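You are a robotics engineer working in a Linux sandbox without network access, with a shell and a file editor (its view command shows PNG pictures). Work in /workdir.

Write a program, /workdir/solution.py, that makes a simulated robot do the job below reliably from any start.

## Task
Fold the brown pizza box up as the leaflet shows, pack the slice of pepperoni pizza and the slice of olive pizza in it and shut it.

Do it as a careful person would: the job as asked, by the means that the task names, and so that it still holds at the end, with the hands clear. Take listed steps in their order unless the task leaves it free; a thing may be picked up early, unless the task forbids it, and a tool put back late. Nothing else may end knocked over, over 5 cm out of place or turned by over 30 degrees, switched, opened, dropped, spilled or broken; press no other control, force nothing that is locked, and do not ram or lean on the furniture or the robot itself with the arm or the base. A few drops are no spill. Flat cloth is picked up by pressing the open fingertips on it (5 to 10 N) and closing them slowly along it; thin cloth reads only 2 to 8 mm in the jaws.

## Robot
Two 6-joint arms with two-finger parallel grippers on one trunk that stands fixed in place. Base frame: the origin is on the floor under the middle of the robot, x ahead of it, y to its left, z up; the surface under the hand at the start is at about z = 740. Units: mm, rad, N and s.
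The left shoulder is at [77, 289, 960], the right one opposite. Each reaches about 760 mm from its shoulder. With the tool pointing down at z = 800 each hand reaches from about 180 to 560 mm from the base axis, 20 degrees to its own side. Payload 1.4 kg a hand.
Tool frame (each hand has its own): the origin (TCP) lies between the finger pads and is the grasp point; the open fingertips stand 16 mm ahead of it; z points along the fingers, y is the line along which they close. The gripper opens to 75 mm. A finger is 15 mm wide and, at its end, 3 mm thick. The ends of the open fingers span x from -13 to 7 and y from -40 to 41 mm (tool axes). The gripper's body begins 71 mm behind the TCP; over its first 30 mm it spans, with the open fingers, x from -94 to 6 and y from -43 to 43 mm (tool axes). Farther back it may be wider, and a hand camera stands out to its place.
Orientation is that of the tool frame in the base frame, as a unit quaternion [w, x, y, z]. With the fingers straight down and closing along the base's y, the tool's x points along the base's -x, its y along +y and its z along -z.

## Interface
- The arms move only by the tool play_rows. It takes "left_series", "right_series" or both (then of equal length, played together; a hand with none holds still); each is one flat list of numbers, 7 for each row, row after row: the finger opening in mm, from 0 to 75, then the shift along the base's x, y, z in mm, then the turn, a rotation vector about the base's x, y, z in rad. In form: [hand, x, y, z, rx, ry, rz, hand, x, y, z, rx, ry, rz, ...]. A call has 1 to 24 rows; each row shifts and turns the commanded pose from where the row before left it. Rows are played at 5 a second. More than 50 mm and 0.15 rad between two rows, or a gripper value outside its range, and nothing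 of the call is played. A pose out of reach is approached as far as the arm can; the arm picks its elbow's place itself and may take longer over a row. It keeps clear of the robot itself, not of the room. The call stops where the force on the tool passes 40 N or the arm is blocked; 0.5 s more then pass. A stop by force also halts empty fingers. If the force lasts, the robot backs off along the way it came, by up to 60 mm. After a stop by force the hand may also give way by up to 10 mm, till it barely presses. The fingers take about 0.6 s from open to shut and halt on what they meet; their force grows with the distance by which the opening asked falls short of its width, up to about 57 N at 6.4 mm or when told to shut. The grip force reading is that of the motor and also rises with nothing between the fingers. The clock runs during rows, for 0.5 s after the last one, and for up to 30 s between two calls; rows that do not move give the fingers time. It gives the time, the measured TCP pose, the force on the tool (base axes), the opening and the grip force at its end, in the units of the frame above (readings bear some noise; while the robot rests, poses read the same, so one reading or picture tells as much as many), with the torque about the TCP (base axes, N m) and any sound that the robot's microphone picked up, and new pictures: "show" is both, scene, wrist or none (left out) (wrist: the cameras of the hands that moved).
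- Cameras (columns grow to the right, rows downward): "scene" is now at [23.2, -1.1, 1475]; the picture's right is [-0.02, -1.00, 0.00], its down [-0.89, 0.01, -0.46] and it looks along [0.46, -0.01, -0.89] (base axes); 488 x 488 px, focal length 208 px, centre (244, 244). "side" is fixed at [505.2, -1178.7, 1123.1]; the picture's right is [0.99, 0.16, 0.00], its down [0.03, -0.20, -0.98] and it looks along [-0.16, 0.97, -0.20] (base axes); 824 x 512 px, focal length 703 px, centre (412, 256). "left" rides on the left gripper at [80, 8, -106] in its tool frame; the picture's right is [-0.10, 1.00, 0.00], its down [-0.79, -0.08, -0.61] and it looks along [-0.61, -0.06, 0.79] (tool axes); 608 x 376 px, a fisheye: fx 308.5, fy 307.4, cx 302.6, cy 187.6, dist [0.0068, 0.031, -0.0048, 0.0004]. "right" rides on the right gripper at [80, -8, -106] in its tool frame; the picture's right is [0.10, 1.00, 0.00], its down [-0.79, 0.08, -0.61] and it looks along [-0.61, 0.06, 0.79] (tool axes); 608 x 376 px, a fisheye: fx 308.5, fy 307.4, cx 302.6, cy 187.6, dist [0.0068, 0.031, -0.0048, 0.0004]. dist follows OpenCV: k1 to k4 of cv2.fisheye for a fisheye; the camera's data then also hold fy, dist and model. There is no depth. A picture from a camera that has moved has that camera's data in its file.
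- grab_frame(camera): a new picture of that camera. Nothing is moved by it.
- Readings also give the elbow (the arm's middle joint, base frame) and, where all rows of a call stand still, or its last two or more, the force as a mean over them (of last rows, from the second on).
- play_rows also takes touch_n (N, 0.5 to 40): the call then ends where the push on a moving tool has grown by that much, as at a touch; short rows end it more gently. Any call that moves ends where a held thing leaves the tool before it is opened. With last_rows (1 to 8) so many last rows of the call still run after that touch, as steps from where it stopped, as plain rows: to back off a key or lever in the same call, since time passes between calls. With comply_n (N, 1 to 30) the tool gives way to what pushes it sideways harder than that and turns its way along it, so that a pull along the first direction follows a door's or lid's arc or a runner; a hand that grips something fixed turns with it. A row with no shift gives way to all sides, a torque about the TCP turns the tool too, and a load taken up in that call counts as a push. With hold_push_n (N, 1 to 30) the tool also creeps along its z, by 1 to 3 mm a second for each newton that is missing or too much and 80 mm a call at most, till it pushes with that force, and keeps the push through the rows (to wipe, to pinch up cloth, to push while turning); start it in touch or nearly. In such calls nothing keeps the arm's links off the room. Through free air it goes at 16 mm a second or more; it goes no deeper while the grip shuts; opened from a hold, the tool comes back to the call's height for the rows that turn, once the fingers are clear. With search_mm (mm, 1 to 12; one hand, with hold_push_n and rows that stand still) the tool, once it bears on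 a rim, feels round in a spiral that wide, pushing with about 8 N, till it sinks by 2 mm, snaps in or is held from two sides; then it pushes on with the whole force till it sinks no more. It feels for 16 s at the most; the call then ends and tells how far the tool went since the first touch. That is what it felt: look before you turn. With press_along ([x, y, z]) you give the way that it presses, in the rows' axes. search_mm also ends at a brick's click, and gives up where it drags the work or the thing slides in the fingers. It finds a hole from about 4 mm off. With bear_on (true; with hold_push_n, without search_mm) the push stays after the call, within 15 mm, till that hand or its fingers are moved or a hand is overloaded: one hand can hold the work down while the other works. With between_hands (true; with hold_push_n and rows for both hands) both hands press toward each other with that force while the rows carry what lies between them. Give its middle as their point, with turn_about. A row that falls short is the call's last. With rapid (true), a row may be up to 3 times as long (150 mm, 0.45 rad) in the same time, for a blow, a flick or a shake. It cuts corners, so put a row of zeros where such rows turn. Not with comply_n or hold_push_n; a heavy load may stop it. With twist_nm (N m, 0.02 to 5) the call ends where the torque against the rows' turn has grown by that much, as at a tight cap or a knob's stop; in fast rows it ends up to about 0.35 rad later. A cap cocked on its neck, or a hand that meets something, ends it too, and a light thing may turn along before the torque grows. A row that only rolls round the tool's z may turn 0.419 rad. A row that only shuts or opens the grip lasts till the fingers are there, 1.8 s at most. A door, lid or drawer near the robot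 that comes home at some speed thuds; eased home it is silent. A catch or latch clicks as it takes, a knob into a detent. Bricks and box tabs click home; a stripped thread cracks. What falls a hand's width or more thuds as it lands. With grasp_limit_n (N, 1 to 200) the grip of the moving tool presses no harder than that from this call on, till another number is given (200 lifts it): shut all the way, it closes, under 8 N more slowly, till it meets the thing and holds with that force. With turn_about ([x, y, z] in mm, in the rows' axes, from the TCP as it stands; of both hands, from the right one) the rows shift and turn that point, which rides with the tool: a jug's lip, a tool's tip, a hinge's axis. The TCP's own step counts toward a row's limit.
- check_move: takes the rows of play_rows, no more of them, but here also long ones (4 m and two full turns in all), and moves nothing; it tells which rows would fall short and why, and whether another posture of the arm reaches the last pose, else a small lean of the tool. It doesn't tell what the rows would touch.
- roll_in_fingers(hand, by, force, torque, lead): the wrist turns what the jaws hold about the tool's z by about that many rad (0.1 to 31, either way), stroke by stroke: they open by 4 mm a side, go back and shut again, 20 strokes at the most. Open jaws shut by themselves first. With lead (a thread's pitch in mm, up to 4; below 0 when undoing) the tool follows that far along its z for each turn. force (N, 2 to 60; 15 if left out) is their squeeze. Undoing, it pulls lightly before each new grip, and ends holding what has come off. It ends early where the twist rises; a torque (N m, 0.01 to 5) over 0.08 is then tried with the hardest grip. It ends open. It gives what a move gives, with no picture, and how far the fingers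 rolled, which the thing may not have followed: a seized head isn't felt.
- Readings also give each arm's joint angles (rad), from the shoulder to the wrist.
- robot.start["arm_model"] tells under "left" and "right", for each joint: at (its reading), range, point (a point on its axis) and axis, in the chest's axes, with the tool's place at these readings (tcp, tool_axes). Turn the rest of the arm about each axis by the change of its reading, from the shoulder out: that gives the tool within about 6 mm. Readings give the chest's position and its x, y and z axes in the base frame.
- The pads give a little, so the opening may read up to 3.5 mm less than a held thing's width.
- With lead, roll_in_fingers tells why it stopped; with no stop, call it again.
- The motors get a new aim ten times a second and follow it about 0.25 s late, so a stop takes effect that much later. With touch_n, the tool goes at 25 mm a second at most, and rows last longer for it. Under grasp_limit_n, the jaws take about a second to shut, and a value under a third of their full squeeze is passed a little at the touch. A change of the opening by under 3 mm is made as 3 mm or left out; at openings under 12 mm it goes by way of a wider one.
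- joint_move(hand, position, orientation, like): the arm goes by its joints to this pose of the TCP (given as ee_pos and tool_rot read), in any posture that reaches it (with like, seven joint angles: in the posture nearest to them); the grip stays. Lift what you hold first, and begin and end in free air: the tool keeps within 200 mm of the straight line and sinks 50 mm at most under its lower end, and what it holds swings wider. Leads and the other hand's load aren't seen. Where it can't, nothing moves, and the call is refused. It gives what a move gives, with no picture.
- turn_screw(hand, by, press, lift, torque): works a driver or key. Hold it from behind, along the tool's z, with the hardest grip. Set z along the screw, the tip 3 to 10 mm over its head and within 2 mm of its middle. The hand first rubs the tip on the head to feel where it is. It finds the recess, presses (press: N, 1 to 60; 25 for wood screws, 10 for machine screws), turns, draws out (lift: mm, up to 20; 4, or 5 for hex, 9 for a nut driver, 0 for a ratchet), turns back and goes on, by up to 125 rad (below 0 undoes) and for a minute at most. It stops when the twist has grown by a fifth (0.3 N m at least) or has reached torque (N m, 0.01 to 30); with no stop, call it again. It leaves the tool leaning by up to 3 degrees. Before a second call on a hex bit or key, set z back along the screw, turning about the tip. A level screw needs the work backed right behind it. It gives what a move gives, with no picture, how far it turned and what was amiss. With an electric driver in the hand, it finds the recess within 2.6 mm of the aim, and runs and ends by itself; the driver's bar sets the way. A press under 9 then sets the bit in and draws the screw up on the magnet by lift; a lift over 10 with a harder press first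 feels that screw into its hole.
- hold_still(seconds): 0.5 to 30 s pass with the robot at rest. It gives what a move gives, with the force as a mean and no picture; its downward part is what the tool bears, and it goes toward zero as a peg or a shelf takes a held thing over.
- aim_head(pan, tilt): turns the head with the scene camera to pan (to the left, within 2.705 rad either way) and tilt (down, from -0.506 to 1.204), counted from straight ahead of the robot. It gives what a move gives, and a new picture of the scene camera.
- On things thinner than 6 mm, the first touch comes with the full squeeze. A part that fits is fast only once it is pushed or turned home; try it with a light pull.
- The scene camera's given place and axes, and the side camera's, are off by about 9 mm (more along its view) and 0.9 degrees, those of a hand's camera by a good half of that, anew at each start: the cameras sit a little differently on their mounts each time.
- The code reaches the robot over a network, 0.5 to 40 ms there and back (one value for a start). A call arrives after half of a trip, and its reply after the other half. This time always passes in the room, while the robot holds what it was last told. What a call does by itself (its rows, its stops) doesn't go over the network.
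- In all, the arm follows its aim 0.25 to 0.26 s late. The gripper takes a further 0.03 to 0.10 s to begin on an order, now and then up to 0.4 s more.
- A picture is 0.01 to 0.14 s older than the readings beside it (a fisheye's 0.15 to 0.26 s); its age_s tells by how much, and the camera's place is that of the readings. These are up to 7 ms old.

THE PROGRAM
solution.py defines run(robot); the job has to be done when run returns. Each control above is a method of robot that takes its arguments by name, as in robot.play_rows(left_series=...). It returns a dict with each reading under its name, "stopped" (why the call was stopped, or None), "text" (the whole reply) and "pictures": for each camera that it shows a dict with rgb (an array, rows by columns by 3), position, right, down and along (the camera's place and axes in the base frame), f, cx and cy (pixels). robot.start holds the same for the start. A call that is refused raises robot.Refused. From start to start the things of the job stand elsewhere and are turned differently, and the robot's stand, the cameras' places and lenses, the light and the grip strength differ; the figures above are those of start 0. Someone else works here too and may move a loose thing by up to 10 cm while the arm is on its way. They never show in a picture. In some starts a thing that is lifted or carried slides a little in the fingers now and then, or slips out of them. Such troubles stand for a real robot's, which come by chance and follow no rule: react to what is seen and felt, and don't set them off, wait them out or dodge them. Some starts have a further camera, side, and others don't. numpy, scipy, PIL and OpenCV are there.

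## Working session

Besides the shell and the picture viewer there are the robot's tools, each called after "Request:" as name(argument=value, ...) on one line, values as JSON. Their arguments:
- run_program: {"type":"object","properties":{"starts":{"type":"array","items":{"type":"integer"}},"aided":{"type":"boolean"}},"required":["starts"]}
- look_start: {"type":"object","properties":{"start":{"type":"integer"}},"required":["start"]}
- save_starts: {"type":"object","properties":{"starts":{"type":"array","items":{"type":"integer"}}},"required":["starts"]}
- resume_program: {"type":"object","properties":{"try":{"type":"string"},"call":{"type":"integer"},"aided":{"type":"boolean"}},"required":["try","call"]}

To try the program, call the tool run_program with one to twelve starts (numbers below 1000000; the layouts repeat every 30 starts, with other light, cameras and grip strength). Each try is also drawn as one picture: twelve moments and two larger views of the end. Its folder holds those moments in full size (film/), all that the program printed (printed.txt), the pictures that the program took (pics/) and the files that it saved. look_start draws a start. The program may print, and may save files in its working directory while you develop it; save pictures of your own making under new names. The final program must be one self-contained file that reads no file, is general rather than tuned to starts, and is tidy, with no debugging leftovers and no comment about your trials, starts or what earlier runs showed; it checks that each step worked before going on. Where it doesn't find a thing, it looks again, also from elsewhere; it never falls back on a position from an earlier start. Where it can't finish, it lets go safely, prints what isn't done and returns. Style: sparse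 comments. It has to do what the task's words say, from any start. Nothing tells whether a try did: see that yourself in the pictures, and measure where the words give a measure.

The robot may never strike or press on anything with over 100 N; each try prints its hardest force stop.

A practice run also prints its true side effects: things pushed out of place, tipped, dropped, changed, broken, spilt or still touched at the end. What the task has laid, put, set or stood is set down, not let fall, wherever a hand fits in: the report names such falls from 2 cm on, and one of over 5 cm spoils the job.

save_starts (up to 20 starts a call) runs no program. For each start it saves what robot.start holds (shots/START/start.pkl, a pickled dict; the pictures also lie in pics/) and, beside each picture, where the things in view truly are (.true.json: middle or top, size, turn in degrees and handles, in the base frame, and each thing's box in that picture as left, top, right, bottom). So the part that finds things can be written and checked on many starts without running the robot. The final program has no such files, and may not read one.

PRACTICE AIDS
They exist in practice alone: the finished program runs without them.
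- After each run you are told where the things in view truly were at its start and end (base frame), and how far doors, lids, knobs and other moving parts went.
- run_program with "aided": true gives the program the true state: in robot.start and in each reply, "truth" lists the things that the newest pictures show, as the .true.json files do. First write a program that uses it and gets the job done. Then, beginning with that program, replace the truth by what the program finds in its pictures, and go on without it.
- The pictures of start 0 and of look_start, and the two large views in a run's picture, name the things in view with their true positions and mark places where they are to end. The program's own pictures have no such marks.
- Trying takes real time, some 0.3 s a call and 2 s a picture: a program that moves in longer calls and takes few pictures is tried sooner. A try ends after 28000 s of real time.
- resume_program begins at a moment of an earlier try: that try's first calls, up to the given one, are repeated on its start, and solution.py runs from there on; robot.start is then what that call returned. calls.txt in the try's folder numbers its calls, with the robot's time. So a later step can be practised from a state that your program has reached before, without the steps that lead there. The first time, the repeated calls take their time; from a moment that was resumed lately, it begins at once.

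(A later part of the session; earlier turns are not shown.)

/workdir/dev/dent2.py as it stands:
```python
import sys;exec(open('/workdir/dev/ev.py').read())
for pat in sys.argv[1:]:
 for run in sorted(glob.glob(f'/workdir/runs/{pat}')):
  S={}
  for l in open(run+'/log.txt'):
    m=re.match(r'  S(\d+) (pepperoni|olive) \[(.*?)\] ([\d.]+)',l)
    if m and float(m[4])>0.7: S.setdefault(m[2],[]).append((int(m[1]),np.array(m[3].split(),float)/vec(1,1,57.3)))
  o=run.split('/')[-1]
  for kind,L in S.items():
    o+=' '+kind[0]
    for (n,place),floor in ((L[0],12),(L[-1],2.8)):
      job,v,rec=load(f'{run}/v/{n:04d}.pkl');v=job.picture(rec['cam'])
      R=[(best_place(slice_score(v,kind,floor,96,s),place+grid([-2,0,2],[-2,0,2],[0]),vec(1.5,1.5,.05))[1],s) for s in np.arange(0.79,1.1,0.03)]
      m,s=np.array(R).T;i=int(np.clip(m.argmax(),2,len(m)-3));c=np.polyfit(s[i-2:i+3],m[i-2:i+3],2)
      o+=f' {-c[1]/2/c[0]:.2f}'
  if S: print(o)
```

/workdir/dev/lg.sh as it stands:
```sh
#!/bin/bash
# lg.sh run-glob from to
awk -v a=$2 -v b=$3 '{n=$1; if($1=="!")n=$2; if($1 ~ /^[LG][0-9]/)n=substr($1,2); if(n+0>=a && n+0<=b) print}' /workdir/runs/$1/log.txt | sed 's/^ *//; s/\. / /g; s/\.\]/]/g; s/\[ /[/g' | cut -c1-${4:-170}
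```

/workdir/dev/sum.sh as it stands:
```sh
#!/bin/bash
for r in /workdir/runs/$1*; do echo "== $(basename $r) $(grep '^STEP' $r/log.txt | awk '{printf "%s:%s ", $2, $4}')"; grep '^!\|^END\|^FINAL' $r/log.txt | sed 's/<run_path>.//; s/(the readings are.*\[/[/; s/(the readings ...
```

```bash
cd /workdir && dev/sum.sh 119 130 12
```

```text
== 119_start240 0:0 1:47 2:183 3:183 4:215 5:250 6:267 7:302 8:478 9:490 10:492 11:565 12:617 13:644 14:670 15:797 
! 388 right hand out of reach, approached as far as the arm can row 10 (row 10: the arm would meet the other arm; short by 11.0 mm
! 391 row 8 (left hand): the arm was blocked (arm near the other arm)
! 393 FAILED row 8 (left hand): the arm was blocked  fold_front:2287 seat_tabs:2922 seat_tabs:2379 play:2888 play:1172
! 394 right hand out of reach, approached as far as the arm can row 11 (row 11: the arm would meet the other arm; short by 33.0 mm
! refused joint_move it found no way there; nothing moved
! 396 right hand out of reach, approached as far as the arm can row 1 (row 1: the arm would meet the other arm; short by 4.0 mm an
! 399 right hand out of reach, approached as far as the arm can row 9 (row 9: the arm would meet the other arm; short by 3.0 mm an
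! 402 right hand out of reach, approached as far as the arm can row 10 (row 10: the arm would meet the other arm; short by 4.0 mm 
! 404 FAILED right hand out of reach, approached as far as the  fold_front:2280 __exit__:162 trying:2788 let_go:2763 play:2888 pla
! 463 right hand out of reach, approached as far as the arm can row 9 (row 9: the arm would meet the other arm; short by 11.0 mm a
END done 846 1806.5
FINAL s+=90 fe+=90 be+=89 s-=90 fe-=90 be-=90 front=91 top=90 inner=89 w+=94 w-=90 flap=85 back=88 lid=95
== 119_start241 0:0 1:48 2:136 3:148 4:182 5:201 6:219 7:249 8:342 9:354 10:356 11:392 12:439 13:460 14:487 15:586 
END done 634 1425.4
FINAL s+=90 fe+=91 be+=89 s-=90 fe-=90 be-=90 front=91 top=90 inner=90 w+=90 w-=92 flap=85 back=88 lid=95
== 119_start242 0:0 1:49 2:228 3:242 4:272 5:303 6:335 7:362 8:439 9:451 10:453 11:504 12:574 13:609 14:650 15:752 
! 89 row 15 (left hand): F at 40 N 
! 91 FAILED row 15 (left hand): the force on the to raise_side:2810 crease:2167 stroke:2189 play:2888 play:1172
! 156 row 22 (left hand): F at 40 N 
! 158 FAILED row 22 (left hand): the force on the to raise_side:2810 crease:2167 stroke:2189 play:2888 play:1172
END done 808 1750.5
FINAL s-=88 s+=90 fe+=90 be+=89 fe-=90 be-=89 front=91 top=90 inner=89 w+=90 w-=93 flap=85 back=88 lid=95
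== 119_start243 0:0 1:45 2:177 3:177 4:198 5:230 6:247 7:279 8:387 9:399 10:401 11:449 12:509 13:538 14:568 15:686 
END done 734 1619.0
FINAL s-=90 fe-=90 be-=90 s+=89 fe+=91 be+=90 front=90 top=89 inner=90 w+=90 w-=92 flap=85 back=88 lid=95
== 119_start244 0:0 1:46 2:155 3:174 4:205 5:240 6:255 7:273 8:356 9:370 10:373 11:410 12:445 13:465 14:488 15:588 
! 74 row 4 (left hand): F at 40 N 
! 76 FAILED row 4 (left hand): the force on the too raise_side:2810 crease:2167 stroke:2193 play:2888 play:1172
! 628 FAILED there is no clear way for the right arm shut:2683 turned_out:2919 turned_out:2017 viewpoint:1998 visit:1257 travel:12
END done 664 1544.8
FINAL s-=90 s+=90 fe+=90 be+=90 fe-=90 be-=89 front=89 top=90 inner=89 w+=90 w-=94 flap=86 back=88 lid=94
== 119_start245 0:0 1:47 2:172 3:187 4:220 5:251 6:282 7:303 8:408 9:420 10:422 11:470 12:521 13:553 14:577 15:692 
END done 744 1691.9
FINAL s-=90 fe-=90 be-=89 s+=89 fe+=90 be+=89 front=91 top=90 inner=89 w+=90 w-=100 flap=85 back=88 lid=95
== 119_start246 0:0 1:47 2:186 3:202 4:240 5:256 6:275 7:311 8:411 9:423 10:425 11:504 12:577 13:607 14:632 15:762 
END done 814 1769.5
FINAL s+=90 fe+=90 be+=89 s-=90 fe-=91 be-=90 front=91 top=89 inner=90 w+=90 w-=89 flap=85 back=88 lid=95
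== 119_start247 0:0 1:50 2:162 3:173 4:206 5:238 6:274 7:293 8:384 9:395 10:397 11:448 12:491 13:514 14:541 15:688 
! 640 FAILED row 6 (right hand): the held thing left pack:2531 serve:2579 ferry:2924 ferry:2619 play:2888 play:1172
END done 737 1594.2
FINAL s+=90 fe+=91 be+=89 s-=89 fe-=91 be-=89 front=91 top=91 inner=88 w+=90 w-=93 flap=85 back=88 lid=94
== 119_start248 0:0 1:47 2:156 3:172 4:192 5:259 6:275 7:310 8:407 9:420 10:422 11:473 12:504 13:535 14:567 15:1071 
! 546 right hand out of reach, approached as far as the arm can row 8 (row 8: the arm would meet the robot's body; short by 8.0 mm
! refused joint_move it found no way there; nothing moved
! 614 FAILED the slice hangs loose pack:2531 serve:2573 take:2612 check_hold:2566
! 661 FAILED the box has moved pack:2531 serve:2580 look:1981
! 732 FAILED the box can't be made out pack:2531 serve:2580 look:1979 inspect:2010
! 817 FAILED the box can't be made out pack:2531 serve:2580 look:1979 inspect:2010
! 893 FAILED the slice has moved pack:2531 serve:2573 take:2612 check_hold:2563 sight:2547
! 925 FAILED the slice has moved pack:2531 serve:2573 take:2597 sight:2547
! 962 FAILED row 4 (right hand): the held thing left pack:2531 serve:2579 ferry:2924 ferry:2619 play:2888 play:1172
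END done 1131 2241.7
FINAL s+=90 fe+=89 be+=89 s-=90 fe-=90 be-=90 front=90 top=90 inner=89 w+=90 w-=94 flap=86 back=88 lid=94
== 119_start249 0:0 1:45 2:179 3:195 4:230 5:264 6:283 7:314 8:403 9:417 10:420 11:466 12:511 13:542 14:588 15:669 
! 120 MOVED leaflet [525.4 193.7  -0.2] [ 824.5 -252.4    0. ]
! 232 MOVED leaflet [ 824.5 -252.4    0. ] [551.7 189.5  -0. ]
! 316 MOVED leaflet [551.7 189.5  -0. ] [ 823.3 -237.     0. ]
END done 720 1619.0
FINAL s+=90 fe+=90 be+=90 s-=90 fe-=91 be-=90 front=91 top=90 inner=89 w+=90 w-=92 flap=85 back=88 lid=94
== 119_start250 0:0 1:48 2:180 3:199 4:228 5:260 6:277 7:309 8:396 9:406 10:408 11:452 12:504 13:538 14:561 15:684 
! 574 FAILED the slice has moved pack:2531 serve:2573 take:2597 sight:2547
END done 734 1687.8
FINAL s+=89 fe+=90 be+=89 s-=90 fe-=90 be-=90 front=90 top=90 inner=89 w+=90 w-=92 flap=85 back=88 lid=95
== 119_start251 0:0 1:48 2:195 3:207 4:238 5:270 6:309 7:340 8:443 9:456 10:458 11:513 12:539 13:566 14:592 15:714 
! 487 row 1 (left hand): F at 40 N 
! 489 FAILED row 1 (left hand): the force on the too crease:2167 stroke:2207 play:2888 play:1172
! 568 MOVED leaflet [597.9 223.9  -0.2] [593.3 222.5  -0.2]
! 716 MOVED board [ 449.  -182.8    0.9] [ 454.4 -177.1    0.9]
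! 839 MOVED leaflet [593.3 222.5  -0.2] [594.8 227.1  -0.2]
END 894 Failed('shut the lid') []
FINAL s+=90 fe+=90 be+=89 s-=88 fe-=90 be-=89 front=90 top=90 inner=90 w+=87 w-=91 flap=88 back=86 lid=81
```

```bash
cd /workdir && cat dev/pk.sh; dev/pk.sh 119_start250 | head -70; python3 dev/dent2.py '119*' | head -50
```

```text
#!/bin/bash
# pack-step digest: pk.sh RUN_startN [width]
awk '/STEP 14/{f=1} /STEP 15/{f=0} f' /workdir/runs/$1/log.txt | grep "DROPPED\|FAILED\|^  plan\|^  carry\|^  G[0-9]\|^  X\|END\|passed its\|  S[0-9]* [a-z]* 0\.\(6[5-9]\|[7-9]\)\|NO0\|BAD" | sed 's/  */ /g; s/slice of //g; s/ pizza//g; s/pepperoni/pep/g; s/Servergri//' | cut -c1-${2:-120}
 S565 pep 0.87 of1 floor 12 tilt 0 [ 556.9 -231.9 -76.2] err [ 2.3 -2.5 -0.5] 12.0 0
 S565 olive 0.88 of1 floor 12 tilt 0 [ 510.5 -134.1 104.9] err [ 0.7 -1.2 -1.3] 12.0 0
 plan [399.8 147.7 -2.2] r:[ 0. 8. -8.],ber[ -6. -36. 1.],cos-2.0 0s
 S569 olive 0.88 of2 floor 12 tilt 0 [ 512.2 -131.5 104.6] err [ 2.3 1.3 -1.7] 12.0 0
 G574 olive 0.44 of1 floor 12 tilt 0 moved [-22.7 -13.3 -12.7] err [ 2.4 21. -11.4] 12.0 0
! 574 FAILED the slice has moved pack:2531 serve:2573 take:2597 sight:2547
 S583 pep 0.85 of1 floor 12 tilt 0 [ 559.4 -228.8 -77. ] err [ 4.8 0.7 -1.3] 12.0 0
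 S583 olive 0.87 of1 floor 12 tilt 0 [ 531.3 -169.9 101.8] err [ 2.9 1.3 -1.5] 12.0 0
 plan [401.4 148.6 -1.8] r:[ 0. 8. -8.],ber[ -6. -36. 1.],cos-2.0 0s
 S587 olive 0.88 of2 floor 12 tilt 0 [ 530.3 -171.1 102.1] err [ 1.9 0. -1.2] 12.0 0
 G593 olive 0.92 of1 floor 12 tilt 0 moved [1.5 0.9 0.2] err [ 0.8 1.3 -1. ] 12.0 0
 G599 olive 0.93 of1 floor 12 tilt 0 moved [-0.5 0.6 0.2] err [ 0.3 0.7 -0.7] 12.0 0
 G606 olive 0.87 of2 floor 30 tilt 1 moved [-0.6 -1.2 -0.5] err [ 2.8 1.6 -1.2] 31.0 1
 G611 olive 0.84 of2 floor 47 tilt 0 moved [1.1 0.9 0.9] err [ 3.3 -1.4 -1.4] 45.0 1
 S621 olive 0.86 of1 floor 3 tilt 0 [395.1 109.3 56.3] err [ 2.1 -1.4 -1. ] 3.0 0
 S627 pep 0.85 of1 floor 12 tilt 0 [ 558.4 -228.2 -76.5] err [ 3.8 1.2 -0.8] 12.0 0
 carry l ('side', 1) [400.8 143.7 -2.4] [356.8 104.4 -15.1]
 plan [355.9 99.4 -15.4] r:[180. 16. -4.],ber[42. 12. 1.],cos-1.0 2s
 S649 pep 0.89 of2 floor 12 tilt 0 [ 558.5 -230.9 -76.8] err [ 3.8 -1.5 -1. ] 12.0 0
 G655 pep 0.94 of1 floor 12 tilt 0 moved [-1.6 -2.3 0.4] err [ 1.3 -0.4 -0.6] 12.0 0
 G660 pep 0.94 of1 floor 12 tilt 0 moved [-1.2 3.1 -0. ] err [ 4. 1.5 -0.7] 12.0 0
 G666 pep 0.90 of2 floor 34 tilt 0 moved [-0.2 -3.8 0.3] err [ 4.8 1. -0.6] 34.0 1
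 G671 pep 0.87 of2 floor 46 tilt 0 moved [-0.1 -0.8 -0.5] err [-0.1 1.3 -0.5] 43.0 1
 S683 pep 0.86 of1 floor 3 tilt 0 [406.9 102.3 15.2] err [ 3. -2.2 -0.1] 3.0 0
 S683 olive 0.84 of1 floor 3 tilt 0 [344.1 71.8 44.8] err [ 1.6 -3.5 0.5] 3.0 0
```

```bash
cd /workdir && dev/lg.sh 119_start250 645 684 200; cat dev/dent2.py | cut -c1-220
```

```text
645 travel:1244 l[-183 323 224] lag[-34.1 12.2 6.2] w45.2 g0.1 F[1 1 0] |  361 108 741 -15.0 0
646 travel:1244 l[-213 333 230] lag[-3.4 3 -0.1] w45.2 g0.0 F[1 1 1] |  361 108 741 -15.0 0
647 travel:1244 r[269 -264 81] lag[5.3 -0.4 2.1] w69.9 g0.0 F[-2 -1 0] |  361 108 741 -15.0 0
648 spot_slices:2468 r[271 -263 82] lag[3.7 -1.5 1.2] w69.9 g0.2 F[-2 -1 -0] |  361 108 741 -15.0 0
650 take:2596 r[287 -261 47] lag[2.8 0.1 1.3] w63.8 g0.0 F[-2 -1 0] |  361 108 741 -15.0 0
651 take:2596 r[292 -259 50] lag[-1.3 -1.8 -1.3] w63.8 g0.1 F[-3 -2 0] |  361 108 741 -15.0 0
652 take:2596 r[289 -263 46] lag[0.5 1.6 1.6] w63.8 g0.1 F[0 -0 0] |  361 108 741 -15.0 0
653 take:2596 r[288 -262 46] lag[1.5 -1.6 -0.1] w63.8 g0.1 F[2 1 -1] |  361 108 741 -15.0 0
654 sight:2544 r[288 -262 46] lag[1.5 -1.5 -0.1] w63.8 g0.1 F[3 1 -1] |  361 108 741 -15.0 0
G655 pepperoni 0.94 of1 floor 12 tilt 0 moved [-1.6 -2.3  0.4] err [1.3 -0.4 -0.6] 12.0 0
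656 take:2596 r[286 -261 37] lag[1.4 0.3 -1.7] w63.8 g0.0 F[-0 1 1] |  361 108 741 -15.0 0
657 take:2596 r[287 -260 34] lag[0.4 -0.7 1.9] w63.8 g0.1 F[1 -0 1] |  361 108 741 -15.0 0
658 take:2596 r[287 -260 35] lag[0.8 -0.5 1 ] w63.8 g0.0 F[-2 -1 1] |  361 108 741 -15.0 0
659 sight:2544 r[289 -259 37] lag[-0.4 -1.1 -0.8] w63.8 g0.0 F[-3 -1 0] |  361 108 741 -15.0 0
G660 pepperoni 0.94 of1 floor 12 tilt 0 moved [-1.2  3.1 -0 ] err [4   1.5 -0.7] 12.0 0
661 take:2600 r[289 -258 18] lag[-0.5 0.2 -1.6] w63.8 g0.1 F[1 -0 1] |  361 108 741 -15.0 0
662 nip:1236 r[291 -256 14] lag[-1.8 -1.7 -0.7] w40.3 g7.1 F[-0 -0 2] |  361 108 741 -15.0 0
663 nip:1236 r[289 -258 19] lag[-0.1 0.2 1.1] w40.3 g8.3 F[-0 -0 -2] |  361 108 741 -15.0 0
664 check_hold:2559 r[290 -258 37] lag[-1.4 -0.6 -0.7] w40.7 g7.6 F[0 0 -1] |  361 108 741 -15.0 0 H34/1
665 sight:2544 r[290 -258 37] lag[-1 -0.4 -0.6] w40.7 g7.2 F[0 -0 -1] |  361 108 741 -15.0 0 H34/1
G666 pepperoni 0.90 of2 floor 34 tilt 0 moved [-0.2 -3.8  0.3] err [4.8  1  -0.6] 34.0 1
667 ferry:2619 r[275 -253 73] lag[-0.5 0.1 0.1] w40.7 g7.1 F[-3 -1 -1] |  361 108 741 -15.0 0 H71/1
668 serve:2580 r[11 16 49] lag[4.5 -0.1 1.3] w40.3 g5.6 F[-0 -0 0] |  361 108 741 -15.0 0 H43/1
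L669 r ok0.71 e[-1.9  0.2 -0.2] 
670 sight:2544 r[12 11 48] lag[4.6 0.3 2.3] w40.3 g6.1 F[-0 -0 -0] |  361 108 741 -15.0 0 H43/1
G671 pepperoni 0.87 of2 floor 46 tilt 0 moved [-0.1 -0.8 -0.5] err [-0.1  1.3 -0.5] 43.0 1
672 serve:2586 r[35 24 40] lag[1.1 -1.1 0.8] w40.3 g6.2 F[-1 -2 -1] |  361 108 741 -15.0 0 H35/1
673 lay:2626 r[34 20 20] lag[1.7 2.4 2.8] w40.3 g6.1 F[1 -0 0] |  361 108 741 -15.0 0
674 lay:2626 r[36 25 22] lag[-0.4 -2.6 -0.8] w40.3 g5.9 F[1 3 -0] |  361 108 741 -15.0 0
675 lay:2628 r[37 25 11] lag[-0.7 -2.3 -3.2] w40.3 g6.3 F[0 -0 1] |  361 108 741 -15.0 0
676 lay:2631 r[37 26 10] lag[-1.1 -3.3 -2.2] w52.4 g0.0 F[-0 0 1] |  361 108 741 -15.0 0
677 serve:2590 r[38 24 89] lag[-2 -1.5 -4.7] w52.4 g0.1 F[-0 1 -1] |  361 108 741 -15.0 0
L678 r ok0.73 e[-2.3  1.8 -0.1] 
679 travel:1244 r[97 -566 226] lag[-63.2 -36.3 4.7] w52.4 g0.0 F[0 -1 1] |  361 108 741 -15.0 0
680 travel:1244 r[34 -603 233] lag[-0.2 1.4 -2.4] w52.4 g0.1 F[-0 0 1] |  361 108 741 -15.0 0
681 travel:1244 l[-15 28 161] lag[-0.2 0.4 0.3] w74.9 g0.2 F[-3 -1 -0] |  361 108 741 -15.0 0
682 spot_slices:2468 l[-14 27 161] lag[-1.3 1.5 -0.1] w74.9 g0.0 F[-2 1 -0] |  361 108 741 -15.0 0
684 find_slices:2494 l[-14 27 161] lag[-1.3 1.5 -0.1] w74.9 g0.0 F[-1 1 -0] |  361 108 741 -15.0 0
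import sys;exec(open('/workdir/dev/ev.py').read())
for pat in sys.argv[1:]:
 for run in sorted(glob.glob(f'/workdir/runs/{pat}')):
  S={}
  for l in open(run+'/log.txt'):
    m=re.match(r'  S(\d+) (pepperoni|olive) \[(.*?)\] ([\d.]+)',l)
    if m and float(m[4])>0.7: S.setdefault(m[2],[]).append((int(m[1]),np.array(m[3].split(),float)/vec(1,1,57.3)))
  o=run.split('/')[-1]
  for kind,L in S.items():
    o+=' '+kind[0]
    for (n,place),floor in ((L[0],12),(L[-1],2.8)):
      job,v,rec=load(f'{run}/v/{n:04d}.pkl');v=job.picture(rec['cam'])
      R=[(best_place(slice_score(v,kind,floor,96,s),place+grid([-2,0,2],[-2,0,2],[0]),vec(1.5,1.5,.05))[1],s) for s in np.arange(0.79,1.1,0.03)]
      m,s=np.array(R).T;i=int(np.clip(m.argmax(),2,len(m)-3));c=np.polyfit(s[i-2:i+3],m[i-2:i+3],2)
      o+=f' {-c[1]/2/c[0]:.2f}'
  if S: print(o)
```

```bash
cd /workdir && for r in runs/119* runs/117*; do echo "$(basename $r): $(awk '/STEP 14/{f=1} /STEP 15/{f=0} f' $r/log.txt | grep ' nip:' | sed 's/.* w\([0-9.]*\) g\([0-9.]*\).*/\1\/\2/' | tr '\n' ' ') max $(awk '/STEP 14/{f=1} /STEP 15/{f=0} f' $r/log.txt | grep ' w[34][0-9]\.' | sed 's/.* g\([0-9.]*\) F.*/\1/' | sort -n | tail -1)"; done; sed -n 36,217p src/d_rig.py
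```

```text
119_start240: 40.6/4.8 40.6/5.0 43.9/4.0 43.9/4.2  max 5.1
119_start241: 42.7/2.8 42.6/3.1 43.3/5.0 43.3/4.7  max 5.1
119_start242: 45.0/5.0 45.0/4.7 37.1/3.8 37.1/3.8  max 5.3
119_start243: 40.6/1.9 40.6/2.0 48.3/1.8 44.5/5.8  max 5.9
119_start244: 38.9/6.4 38.9/6.0 45.4/5.0 45.4/5.0  max 6.4
119_start245: 40.1/2.9 40.1/3.2 48.2/3.5 48.2/3.6  max 4.0
119_start246: 42.3/5.1 42.3/5.2 47.9/3.9 47.9/3.9  max 5.5
119_start247: 40.1/2.7 40.1/2.3 45.6/2.9 45.6/3.0 0.0/0.0 47.6/1.6 38.9/6.9  max 6.9
119_start248: 39.1/1.9 35.7/5.0 35.7/5.3 38.6/3.6 38.6/3.1 38.6/3.4 39.5/3.1 39.5/3.2 39.5/2.8 32.3/6.6 32.3/7.2 32.3/6.7 38.6/2.6 35.0/3.1 34.8/2.5 42.2/3.0 39.5/3.2 0.0/13.1 40.3/4.3 40.3/3.6 35.3/6.0 35.3/6.0  max 7.5
119_start249: 42.6/2.3 38.6/6.6 48.1/2.9 48.1/3.1  max 6.9
119_start250: 39.1/6.0 39.1/6.0 40.3/7.1 40.3/8.3  max 8.3
119_start251: 39.2/5.5 39.2/6.0 44.1/5.1 44.1/5.5  max 6.0
117_start212: 48.0/3.7 48.0/3.7 0.0/2.6 45.6/2.6 42.1/4.8 34.7/7.2 35.1/6.6  max 7.2
117_start215: 34.6/7.0 34.8/7.5 0.0/11.5 34.9/3.0 34.9/2.9 48.4/2.3 48.4/2.1 0.0/24.6 48.6/2.2 48.6/2.3 48.5/2.2 44.7/4.7 44.7/4.8  max 7.6
117_start219: 36.4/5.6 36.4/5.3 48.3/2.4 48.3/2.8 48.3/2.8 44.5/6.0 44.5/5.9 0.0/14.0  max 7.0
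117_start223: 38.4/6.2 38.4/6.4 44.0/4.3 44.0/4.4  max 6.8
117_start226: 44.9/3.4 44.9/2.9 42.2/1.5 38.8/4.1 38.4/3.1 38.4/2.4 39.8/3.4 39.8/2.8  max 6.4
117_start228: 40.1/4.7 40.3/4.9 45.4/2.4 41.6/2.4 41.6/2.4 42.6/5.5 42.6/5.1  max 5.8
117_start234: 41.9/2.4 41.9/3.4 45.1/3.7 45.1/4.8  max 5.0
117_start235: 40.5/2.7 40.5/2.7 0.0/0.2 38.4/4.8 38.4/4.5 45.6/4.9 45.6/5.0  max 5.3
117_start236: 45.3/1.5 41.4/2.0 0.0/33.6 35.7/7.8 39.0/2.6 41.1/5.4 41.1/4.9  max 7.8
117_start237: 38.6/5.6 38.6/5.4 41.5/2.9 41.5/2.9  max 6.3
117_start238: 42.8/3.7 42.7/2.9 42.7/2.4 0.4/0.0 45.5/3.6 45.5/3.4 0.0/45.6 48.8/3.0 48.8/3.6 0.0/6.3 42.3/3.1 42.1/2.0 0.0/18.2 40.9/3.8 40.9/4.0 49.5/1.9 43.9/7.6  max 8.1
117_start239: 36.3/7.0 36.6/6.8 47.4/4.3 47.4/4.5  max 7.3
PARKED = vec(-0.7, 0.05, 1.75, 1.34, 1.57, -0.7)
FINGER = np.vstack([grid((8, -8), (-2, 5), [2]), grid((8, -52), (-2, 24), [-48]),
                    grid((8, -94), (-2, 36), [-68])])


class Rig:
    """Both arms and the cameras."""

    def __init__(self, robot):
        self.robot = robot
        self.left, self.right = Arm(robot.start, "left"), Arm(robot.start, "right")
        self.arms = {"left": self.left, "right": self.right}
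        self.box = Tracker(self.arms)
        self.things, self.edge, self.clicks = [], (np.zeros(3), -X), 0
        self.random = np.random.default_rng(1)

    def other(self, arm):
        return self.right if arm is self.left else self.left

    def room(self, arm, q):
        """How much more than the usual distance the arm keeps from everything."""
        other, true = self.other(arm), arm.balls(q)
        told = arm.chain.balls(q, arm.opening)
        return np.min([
            gap(told[..., :-6, :], Chain.RADII[:-6], TRUNK) - 22,
            gap_between(told, other.chain.balls(other.last_aim(), other.opening)) - 35,
            gap_between(true, other.balls(other.q_plan)) - 25,
            gap(true, Chain.RADII, [TOP, *self.things, *card_blocks(self.box.frames())]) - 30],
            axis=0)

    def route(self, arm, goal):
        """Plan a clear way to some joint angles."""
        start, share = arm.q_plan, np.linspace(0, 1, 16)[:, None]
        ends = np.minimum(self.room(arm, np.array([start, goal])) - 3, 0)
        allowed = np.r_[ends[0] * (1 - share[:, 0]), ends[1] * share[:, 0]]
        for spread in (0.1, 0.25, 0.5, 0.8):
            stray = self.random.normal(0, spread, (120, 6)) * self.random.random((120, 1)) ** 0.5
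            stray[0] = 0
            via = np.clip((start + goal) / 2 + stray, arm.chain.low + 0.25, arm.chain.high - 0.25)
            ways = np.concatenate([start + (via - start)[:, None] * share,
                                   via[:, None] + (goal - via)[:, None] * share], 1)
            clear = (self.room(arm, ways) >= allowed).all(1)
            if clear.any():
                best = via[np.where(clear, norm(stray, axis=1), np.inf).argmin()]
                for a, b in ((start, best), (best, goal)):
                    count = int(np.abs(b - a).max() / 0.1) + 1
                    for t in np.arange(1, count + 1) / count:
                        arm.add(a + (b - a) * t)
                return
        raise Failed(f"there is no clear way for the {arm.side} arm")

    def play(self, **options):
        while any(arm.rows for arm in self.arms.values()):
            moving = {arm: list(arm.rows) for arm in self.arms.values() if arm.rows}
            count = min(24, max(len(rows) for rows in moving.values()))
            series = {arm.side + "_series": arm.series(count) for arm in moving}
            try:
                reply = self.read(self.robot.play_rows(**series, **options))
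            except self.robot.Refused as refusal:
                reply = {"stopped": str(refusal)}
            short = "".join(f"{key} {reply[key]}" for key in reply if "out of reach" in key)
            why = reply["stopped"] or short
            if why:
                row = self.row_to_resume(why)
                for arm in self.arms.values():
                    rest = moving.get(arm, [])[row - 1:] or [(arm.q_told, arm.opening)]
                    self.take_up(arm)
                    arm.resume(rest)
                if not row:
                    for arm in self.arms.values():
                        arm.forget_plan()
                    raise Failed(why)

    def row_to_resume(self, why):
        """The row from which a call can go on, or 0; a hand too near the robot steps aside."""
        loose = re.search(r"row (\d+).*held thing left", why)
        if loose and not (self.left.load or self.right.load):
            return int(loose[1])
        near = re.search(
            r"(left|right) hand out of reach.*?row (\d+): the arm would meet the (\w+)", why)
        if near and norm(self.arms[near[1]].aside) < 15:
            arm = self.arms[near[1]]
            arm.aside = arm.aside + 6 * (arm.sign * Y if near[3] == "other" else X)
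            return int(near[2])
        return 0

    def take_up(self, arm):
        """After a stop, tell the arm the pose that it has, so that its aim is known again."""
        arm.q_told = np.clip(arm.q, arm.chain.low + 0.03, arm.chain.high - 0.03)
        p, r = arm.told = arm.chain.pose(arm.q_told)
        with suppress(self.robot.Refused):
            self.read(self.robot.joint_move(
                hand=arm.side, position=(p - TIP * r[:, 2]).tolist(),
                like=np.insert(arm.q, 2, 0).tolist(),
                orientation=np.roll(Rotation.from_matrix(r).as_quat(), 1).tolist()))

    def read(self, reply):
        for arm in self.arms.values():
            arm.read(reply)
        self.clicks += str(reply.get("heard")).count("click")
        return reply

    def settle(self, arm, within=1.5):
        self.play()
        for _ in range(3):
            if norm(arm.lag()) < within:
                break
            arm.trim()
            arm.wait(1)
            self.play()

    def insist(self, *arms):
        """Push a little harder where the card holds the fingers back."""
        self.play()
        for _ in range(2):
            if max(norm(arm.lag()) for arm in arms) < 3:
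                break
            for arm in arms:
                force = np.clip(arm.push[:3] + arm.lag() * vec(0.17, 0.17, 0.35), -7, 7)
                arm.line(push=np.r_[force, arm.push[3:]])
                arm.wait(1)
            self.play()

    def clench(self, arm, force=200):
        """Shut the fingers till they meet something or each other."""
        for _ in range(8):
            before = arm.width
            arm.grip(0, 4)
            self.play(grasp_limit_n=force)
            if arm.width < 3.5 or abs(arm.width - before) < 1:
                break

    def nip(self, arm):
        """Shut the fingers on something soft, in one unbroken call."""
        arm.grip(0, 16)
        self.play(grasp_limit_n=SOFT)

    def move(self, arm, pose, place=None, **pace):
        pose = pose.at(self.box.place if place is None else place)
        arm.line(pose.p, pose.r, pose.opening, pose.push, **pace)

    def travel(self, arm, goal, **options):
        self.route(arm, goal)
        self.play(**options)
        if arm.aside.any():
            arm.aside = np.zeros(3)
            arm.wait(1)
            self.play()

    def visit(self, arm, pose, place=None):
        pose = pose.at(self.box.place if place is None else place)
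        goal, room = arm.solve(pose.p, pose.r)
        if room < -0.25:
            raise Failed(f"a pose is out of the {arm.side} arm's reach")
        arm.push, arm.opening = np.zeros(6), pose.opening
        self.play()
        self.travel(arm, goal, grasp_limit_n=200)

    def park(self, arm):
        if np.abs(arm.q_plan - PARKED).max() > 0.02:
            arm.push = np.zeros(6)
            self.travel(arm, PARKED)

    def picture(self, camera):
        """A new picture, in which the robot's own parts are marked."""
        view = self.box.aim(View(self.robot.grab_frame(camera=camera)["pictures"][camera], camera))
        around = unit(grid(*[(-1, 0, 1)] * 3))
        if camera == "scene":
            centre, _, half = TRUNK[0]
            view.paint(view.free, centre + np.sign(around) * (half + vec(8, 8, -20)) - 20 * Z, 0)
        for arm in self.arms.values():
            p, r = arm.pose()
            for side in (1, -1):
                view.paint(view.free, p + (FINGER + arm.width / 2 * Y) * vec(1, side, 1) @ r.T, 0)
            view.paint(view.free, p + grid((8, -45, -96), (-68, 0, 68), (-68, -90)) @ r.T, 0)
            if arm.side != camera:
                balls = arm.balls(arm.q)[:, None] + around * (Chain.RADII[:, None, None] + 4)
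                upper = arm.chain.frames(arm.q)[2][1:3, None] + 48 * around
                hand = balls[8:13], balls[12:15], balls[[12, 15, 16, 17]]
                for part in (*hand, balls[17:23], upper):
                    view.paint(view.free, part.reshape(-1, 3), 0)
        return view
```

```bash
cd /workdir && ls -d runs/11[0-6]*; ls exp | tr '\n' ' '; for r in runs/114* runs/115*; do echo == $r; grep -v "lag\[" $r/log.txt | cut -c1-150 | head -40; done | head -120
```

```text
runs/110_start223
runs/110_start232
runs/111_start223
runs/112_start223
runs/112_start232
runs/113_start111
runs/113_start223
runs/113_start227
runs/113_start230
runs/114_start223
runs/114_start227
runs/115_start215
runs/115_start223
runs/115_start227
runs/115_start232
runs/116_start211
runs/116_start220
runs/116_start229
runs/116_start233
e1.py e10.py e11.py e12.py e13.py e14.py e15.py e16.py e17.py e18.py e19.py e2.py e20.py e21.py e22.py e23.py e24.py e25.py e26.py e27.py e28.py e29.py e3.py e30.py e31.py e32.py e33.py e34.py e35.py e36.py e37.py e38.py e39.py e4.py e5.py e6.py e7.py e8.py e9.py f1.py f2.py f3.py f4.py f5.py f6.py f7.py n1.py n2.py n3.py n4.py n5.py p1.py qc.py s1.py w1.py w2.py w3.py w4.py == runs/114_start223
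  survey True
  offset [-6.1  5.7  1.1]
  box [400.5 180.1  22.4] board [ 354.1 -164.6   17.1] leaflet [712.4 177.5 843.2] edge 235.0 [-1. -0.  0.]
  S52 pepperoni [ 371.9 -221.   -84. ] 0.88 [-0.6 -1.1 -0.1]
  S52 pepperoni [ 372.1 -220.8  -85.2] 0.88 [-0.4 -0.9 -1.3]
  S52 olive [ 339.7 -118.1   97.4] 0.83 [-1.8 -0.7 -0.7]
  S52 olive [ 339.7 -118.1   97.3] 0.83 [-1.8 -0.7 -0.8]
  S55 pepperoni [ 371.5 -222.7  -84.9] 0.91 [-0.9 -2.8 -1. ]
  S55 pepperoni [ 371.5 -222.6  -84.9] 0.91 [-1.  -2.7 -1. ]
  G59 pepperoni 0.91 sq0.99 floor 12 moved [-0.3 -1.3  0.5] err [-2.3 -2.5 -0.4] 12.0 0
  G64 pepperoni 0.93 sq0.99 floor 12 moved [-1.6  2.3  0.4] err [-0.1 -0.6 -0.1] 12.0 0
  G73 pepperoni 0.92 sq0.99 floor 12 moved [ 0.8 -2.8 -0.7] err [-2.8 -1.7 -0.8] 12.0 0
T p f180 free 0.964
V p 180 4 0.0 0 43.4 4.4 2 43.4 4.0 0.853
V p 180 2 0.0 16 44.0 3.4 1 44.0 3.4 0.860
V p 180 1.3 0.0 16 48.4 1.3 1 48.4 0.6 0.935
! 93 stopped in row 4 (right hand): the held thing left the tool; the commanded pose is now the measured one
V p 180 4 46.5 16 46.8 2.0 4 46.8 2.0 0.892
  G102 pepperoni 0.91 sq0.99 floor 12 moved [ 0.4 -2.9  0.2] err [-1.6 -2.3 -0.6] 12.0 0
T p f180 free 0.949
V p 180 2 0.0 16 43.2 3.8 1 43.2 3.6 0.842
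V p 180 1.3 0.0 16 44.0 4.0 1 44.0 3.4 0.850
! 116 stopped in row 5 (right hand): the held thing left the tool; the commanded pose is now the measured one
V p 180 4 46.5 16 45.0 3.6 4 45.0 3.0 0.861
V p 180 4 0.0 0 45.2 2.8 2 45.2 3.4 0.854
  G131 pepperoni 0.91 sq0.99 floor 12 moved [ 0.8 -4.5 -1. ] err [-3.  -2.5 -1.6] 12.0 0
T p f180 free 0.947
V p 180 1.3 0.0 16 46.4 1.1 1 46.4 1.1 0.907
V p 180 4 46.5 16 46.8 0.9 1 46.8 0.6 0.909
V p 180 4 0.0 0 42.8 3.9 2 42.8 3.3 0.837
V p 180 2 0.0 16 43.6 4.0 1 43.6 3.7 0.840
  G162 pepperoni 0.91 sq0.99 floor 12 moved [ 1.4 -2.2  0.3] err [-3.2 -2.  -1.3] 12.0 0
T p f180 free 0.946
! 167 stopped in row 4 (right hand): the held thing left the tool; the commanded pose is now the measured one
V p 180 4 46.5 16 45.8 1.1 4 45.8 1.1 0.900
V p 180 4 0.0 0 43.2 3.2 2 43.2 3.0 0.838
V p 180 2 0.0 16 44.8 2.1 1 44.8 1.6 0.863
V p 180 1.3 0.0 16 43.8 3.1 1 43.8 3.9 0.844
  G193 pepperoni 0.91 sq0.99 floor 12 moved [ 0.3 -0.8 -0.1] err [-2.  -1.3 -0.5] 12.0 0
T p f180 free 0.948
== runs/114_start227
  survey True
  offset [ 3.1 10.8  0.8]
  box [312.1 196.5  -4.2] board [ 394.9 -157.8  167.6] leaflet [686.3 299.9 843.2] edge 171.0 [-1.  0.  0.]
  S53 pepperoni [ 410.6 -101.9   64.1] 0.91 [ 2.3  1.1 -0.7]
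  S53 pepperoni [ 410.5 -101.9   63.8] 0.91 [ 2.3  1.1 -1. ]
  S53 olive [ 385.  -207.2 -113.5] 0.89 [ 2.3  0.2 -0.3]
  S53 olive [ 385.1 -207.  -113.5] 0.89 [ 2.5  0.3 -0.3]
  S56 pepperoni [ 411.8 -104.1   64. ] 0.89 [ 3.5 -1.1 -0.8]
  S56 pepperoni [ 411.7 -104.2   64. ] 0.89 [ 3.4 -1.3 -0.7]
  G62 pepperoni 0.94 sq0.99 floor 12 moved [1.6 1.5 0.5] err [ 2.8  0.8 -0.3] 12.0 0
  G66 pepperoni 0.93 sq0.99 floor 12 moved [-1.6 -2.2 -0.6] err [ 4.1 -1.6 -0.9] 12.0 0
  G75 pepperoni 0.93 sq0.99 floor 12 moved [0.1 0.5 0.1] err [ 3.7 -1.3 -0.8] 12.0 0
T p f0 free 1.014
V p 0 4 0.0 0 39.2 4.9 2 39.2 4.6 0.884
V p 0 2 0.0 16 42.6 2.2 1 42.6 1.2 0.939
V p 0 1.3 0.0 16 42.8 0.9 1 42.8 1.4 0.960
! 98 stopped in row 7 (right hand): the held thing left the tool; the commanded pose is now the measured one
V p 0 4 40.5 16 40.9 1.2 4 40.9 1.8 0.897
  G107 pepperoni 0.92 sq0.99 floor 12 moved [ 1.9 -2.9 -0.8] err [ 5.1 -0.9 -1.6] 12.0 0
T p f0 free 0.961
V p 0 2 0.0 16 37.5 1.9 1 37.5 1.4 0.897
V p 0 1.3 0.0 16 37.5 2.0 1 37.5 1.6 0.899
V p 0 4 40.5 16 39.8 1.1 1 39.8 0.5 0.950
V p 0 4 0.0 0 34.7 4.4 2 34.7 5.0 0.839
  G135 pepperoni 0.92 sq0.99 floor 12 moved [3.3 0.4 1. ] err [ 5.2  0.2 -0.6] 12.0 0
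T p f0 free 0.954
V p 0 1.3 0.0 16 33.9 5.9 1 33.9 6.6 0.808
V p 0 4 40.5 16 40.0 0.6 1 40.0 0.7 0.929
V p 0 4 0.0 0 35.3 4.8 2 35.3 4.4 0.831
V p 0 2 0.0 16 38.9 1.5 1 38.9 1.8 0.891
  G164 pepperoni 0.92 sq0.99 floor 12 moved [ 4.2 -1.3 -0.5] err [ 4.3 -0.7 -1.1] 12.0 0
T p f0 free 0.959
! 171 stopped in row 4 (right hand): the held thing left the tool; the commanded pose is now the measured one
V p 0 4 40.5 16 40.0 0.8 4 40.0 1.0 0.914
V p 0 4 0.0 0 37.0 3.9 2 37.0 3.3 0.845
V p 0 2 0.0 16 37.5 3.5 1 37.5 2.7 0.854
V p 0 1.3 0.0 16 37.0 4.0 1 37.0 3.9 0.848
  G199 pepperoni 0.93 sq0.99 floor 12 moved [-0.3 -0.1 -0.4] err [ 4.2 -2.  -1.5] 12.0 0
T p f0 free 0.958
V p 0 4 0.0 0 35.6 4.8 2 35.6 4.8 0.821
== runs/115_start215
  survey True
  offset [ 8.2 -1.8 -0.4]
  box [450.2  61.2 -17.4] board [ 380.7 -314.   174.4] leaflet [786.4 -20.2 843.2] edge 250.0 [-1.  0.  0.]
  S47 pepperoni [ 376.2 -367.9 -106.5] 0.93 [ 1.9 -1.6 -1.1]
  S47 pepperoni [ 376.2 -368.  -106.3] 0.93 [ 1.9 -1.7 -0.9]
  S47 olive [ 383.  -259.5   75.3] 0.88 [-0.  -0.1 -1.3]
  S47 olive [ 383.  -259.3   75.7] 0.88 [-0.1  0.1 -0.9]
  S50 pepperoni [ 391.1 -342.4 -107.1] 0.93 [ 3.6 -4.   0.2]
  S50 pepperoni [ 391.1 -342.3 -106.6] 0.93 [ 3.6 -3.9  0.8]
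  G54 pepperoni 0.93 sq0.99 floor 12 moved [-0.7  0.7 -1.8] err [ 4.5 -3.4 -0.9] 12.0 0
  G60 pepperoni 0.93 sq0.99 floor 12 moved [ 0.3 -0.2  0.9] err [ 4.2 -3.6 -0. ] 12.0 0
  G66 pepperoni 0.93 sq0.99 floor 12 moved [-0.6  0.4  0.1] err [ 4.8 -3.1  0.1] 12.0 0
  G69 pepperoni 0.93 sq0.99 floor 12 moved [-0.2 -1.  -0.6] err [ 3.9 -2.7 -0.5] 12.0 0
  G76 pepperoni 0.90 sq0.88 floor 30 moved [ 0.7 -1.9  1.4] err [ 2.8 -3.   0.4] 30.0 1
  G86 pepperoni 0.94 sq0.99 floor 12 moved [ 0.8  1.5 -1.4] err [ 3.1 -2.8  0.1] 12.0 0
  G92 pepperoni 0.93 sq0.99 floor 12 moved [-0.1 -1.4  0.3] err [ 1.8 -2.3  0.4] 12.0 0
  G100 pepperoni 0.89 sq0.88 floor 33 moved [-0.1 -0.1 -0.9] err [ 3.5 -3.1 -0.6] 32.0 0
  G111 pepperoni 0.93 sq0.99 floor 12 moved [-0.6  3.9  0.4] err [ 3.7 -3.  -0.1] 12.0 0
  G117 pepperoni 0.93 sq0.99 floor 12 moved [ 0.1 -0.3 -1.1] err [ 3.4 -3.1 -1.3] 12.0 0
  G124 pepperoni 0.90 sq0.88 floor 32 moved [ 1.  -0.3  1.8] err [ 2.5 -5.8  0.2] 33.0 1
  G136 pepperoni 0.94 sq0.99 floor 12 moved [-3.1  3.8  0.2] err [ 4.  -3.4 -0. ] 12.0 0
  G141 pepperoni 0.93 sq0.99 floor 12 moved [-1.3 -0.9  0.3] err [ 3.6 -1.8  0.2] 12.0 0
  G148 pepperoni 0.89 sq0.88 floor 32 moved [-0.6 -0.  -0.6] err [ 4.  -2.8  0. ] 33.0 0
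  G158 pepperoni 0.94 sq0.99 floor 12 moved [0.3 0.6 0. ] err [ 4.  -3.3  0.3] 12.0 0
  G161 pepperoni 0.93 sq0.99 floor 12 moved [ 0.1 -0.3  0.4] err [ 3.7 -3.3  0.7] 12.0 0
  G167 pepperoni 0.92 sq0.88 floor 33 moved [-0.3 -2.8 -0.3] err [ 2.9 -2.5  0.5] 33.0 1
  G181 pepperoni 0.94 sq0.99 floor 12 moved [-0.5 -0.  -0.6] err [ 1.9 -2.8  0.1] 12.0 0
  G187 pepperoni 0.93 sq0.99 floor 12 moved [-0.3  1.1  0.8] err [ 3.  -2.9  0.9] 12.0 0
  G193 pepperoni 0.90 sq0.88 floor 31 moved [ 0.5 -0.8  0.6] err [ 2.7 -4.7 -0.3] 32.0 0
  G205 pepperoni 0.94 sq0.99 floor 12 moved [-3.5  0.5 -0.9] err [ 2.6 -2.7 -1. ] 12.0 0
  G209 pepperoni 0.92 sq0.99 floor 12 moved [-0.6  1.4  0. ] err [ 4.1 -2.6 -0.9] 12.0 0
  G216 pepperoni 0.91 sq0.88 floor 33 moved [ 1.3 -0.1  2.2] err [ 2.6 -6.6  0. ] 34.0 1
  G226 pepperoni 0.93 sq0.99 floor 12 moved [-4.   0.9 -0.8] err [ 3.2 -2.1  0.3] 12.0 0
  G230 pepperoni 0.92 sq0.99 floor 12 moved [-0.8  1.  -1. ] err [ 4.5 -1.6 -0.7] 12.0 0
  G236 pepperoni 0.88 sq0.88 floor 33 moved [ 1.8 -8.   3. ] err [-3.6 -3.7  1. ] 26.0 0
  G246 pepperoni 0.93 sq0.99 floor 12 moved [-3.   6.6 -1.2] err [ 2.7 -2.1  0.1] 12.0 0
  G250 pepperoni 0.93 sq0.99 floor 12 moved [ 0.8 -0.6  0.6] err [ 1.9 -2.7  0.6] 12.0 0
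```

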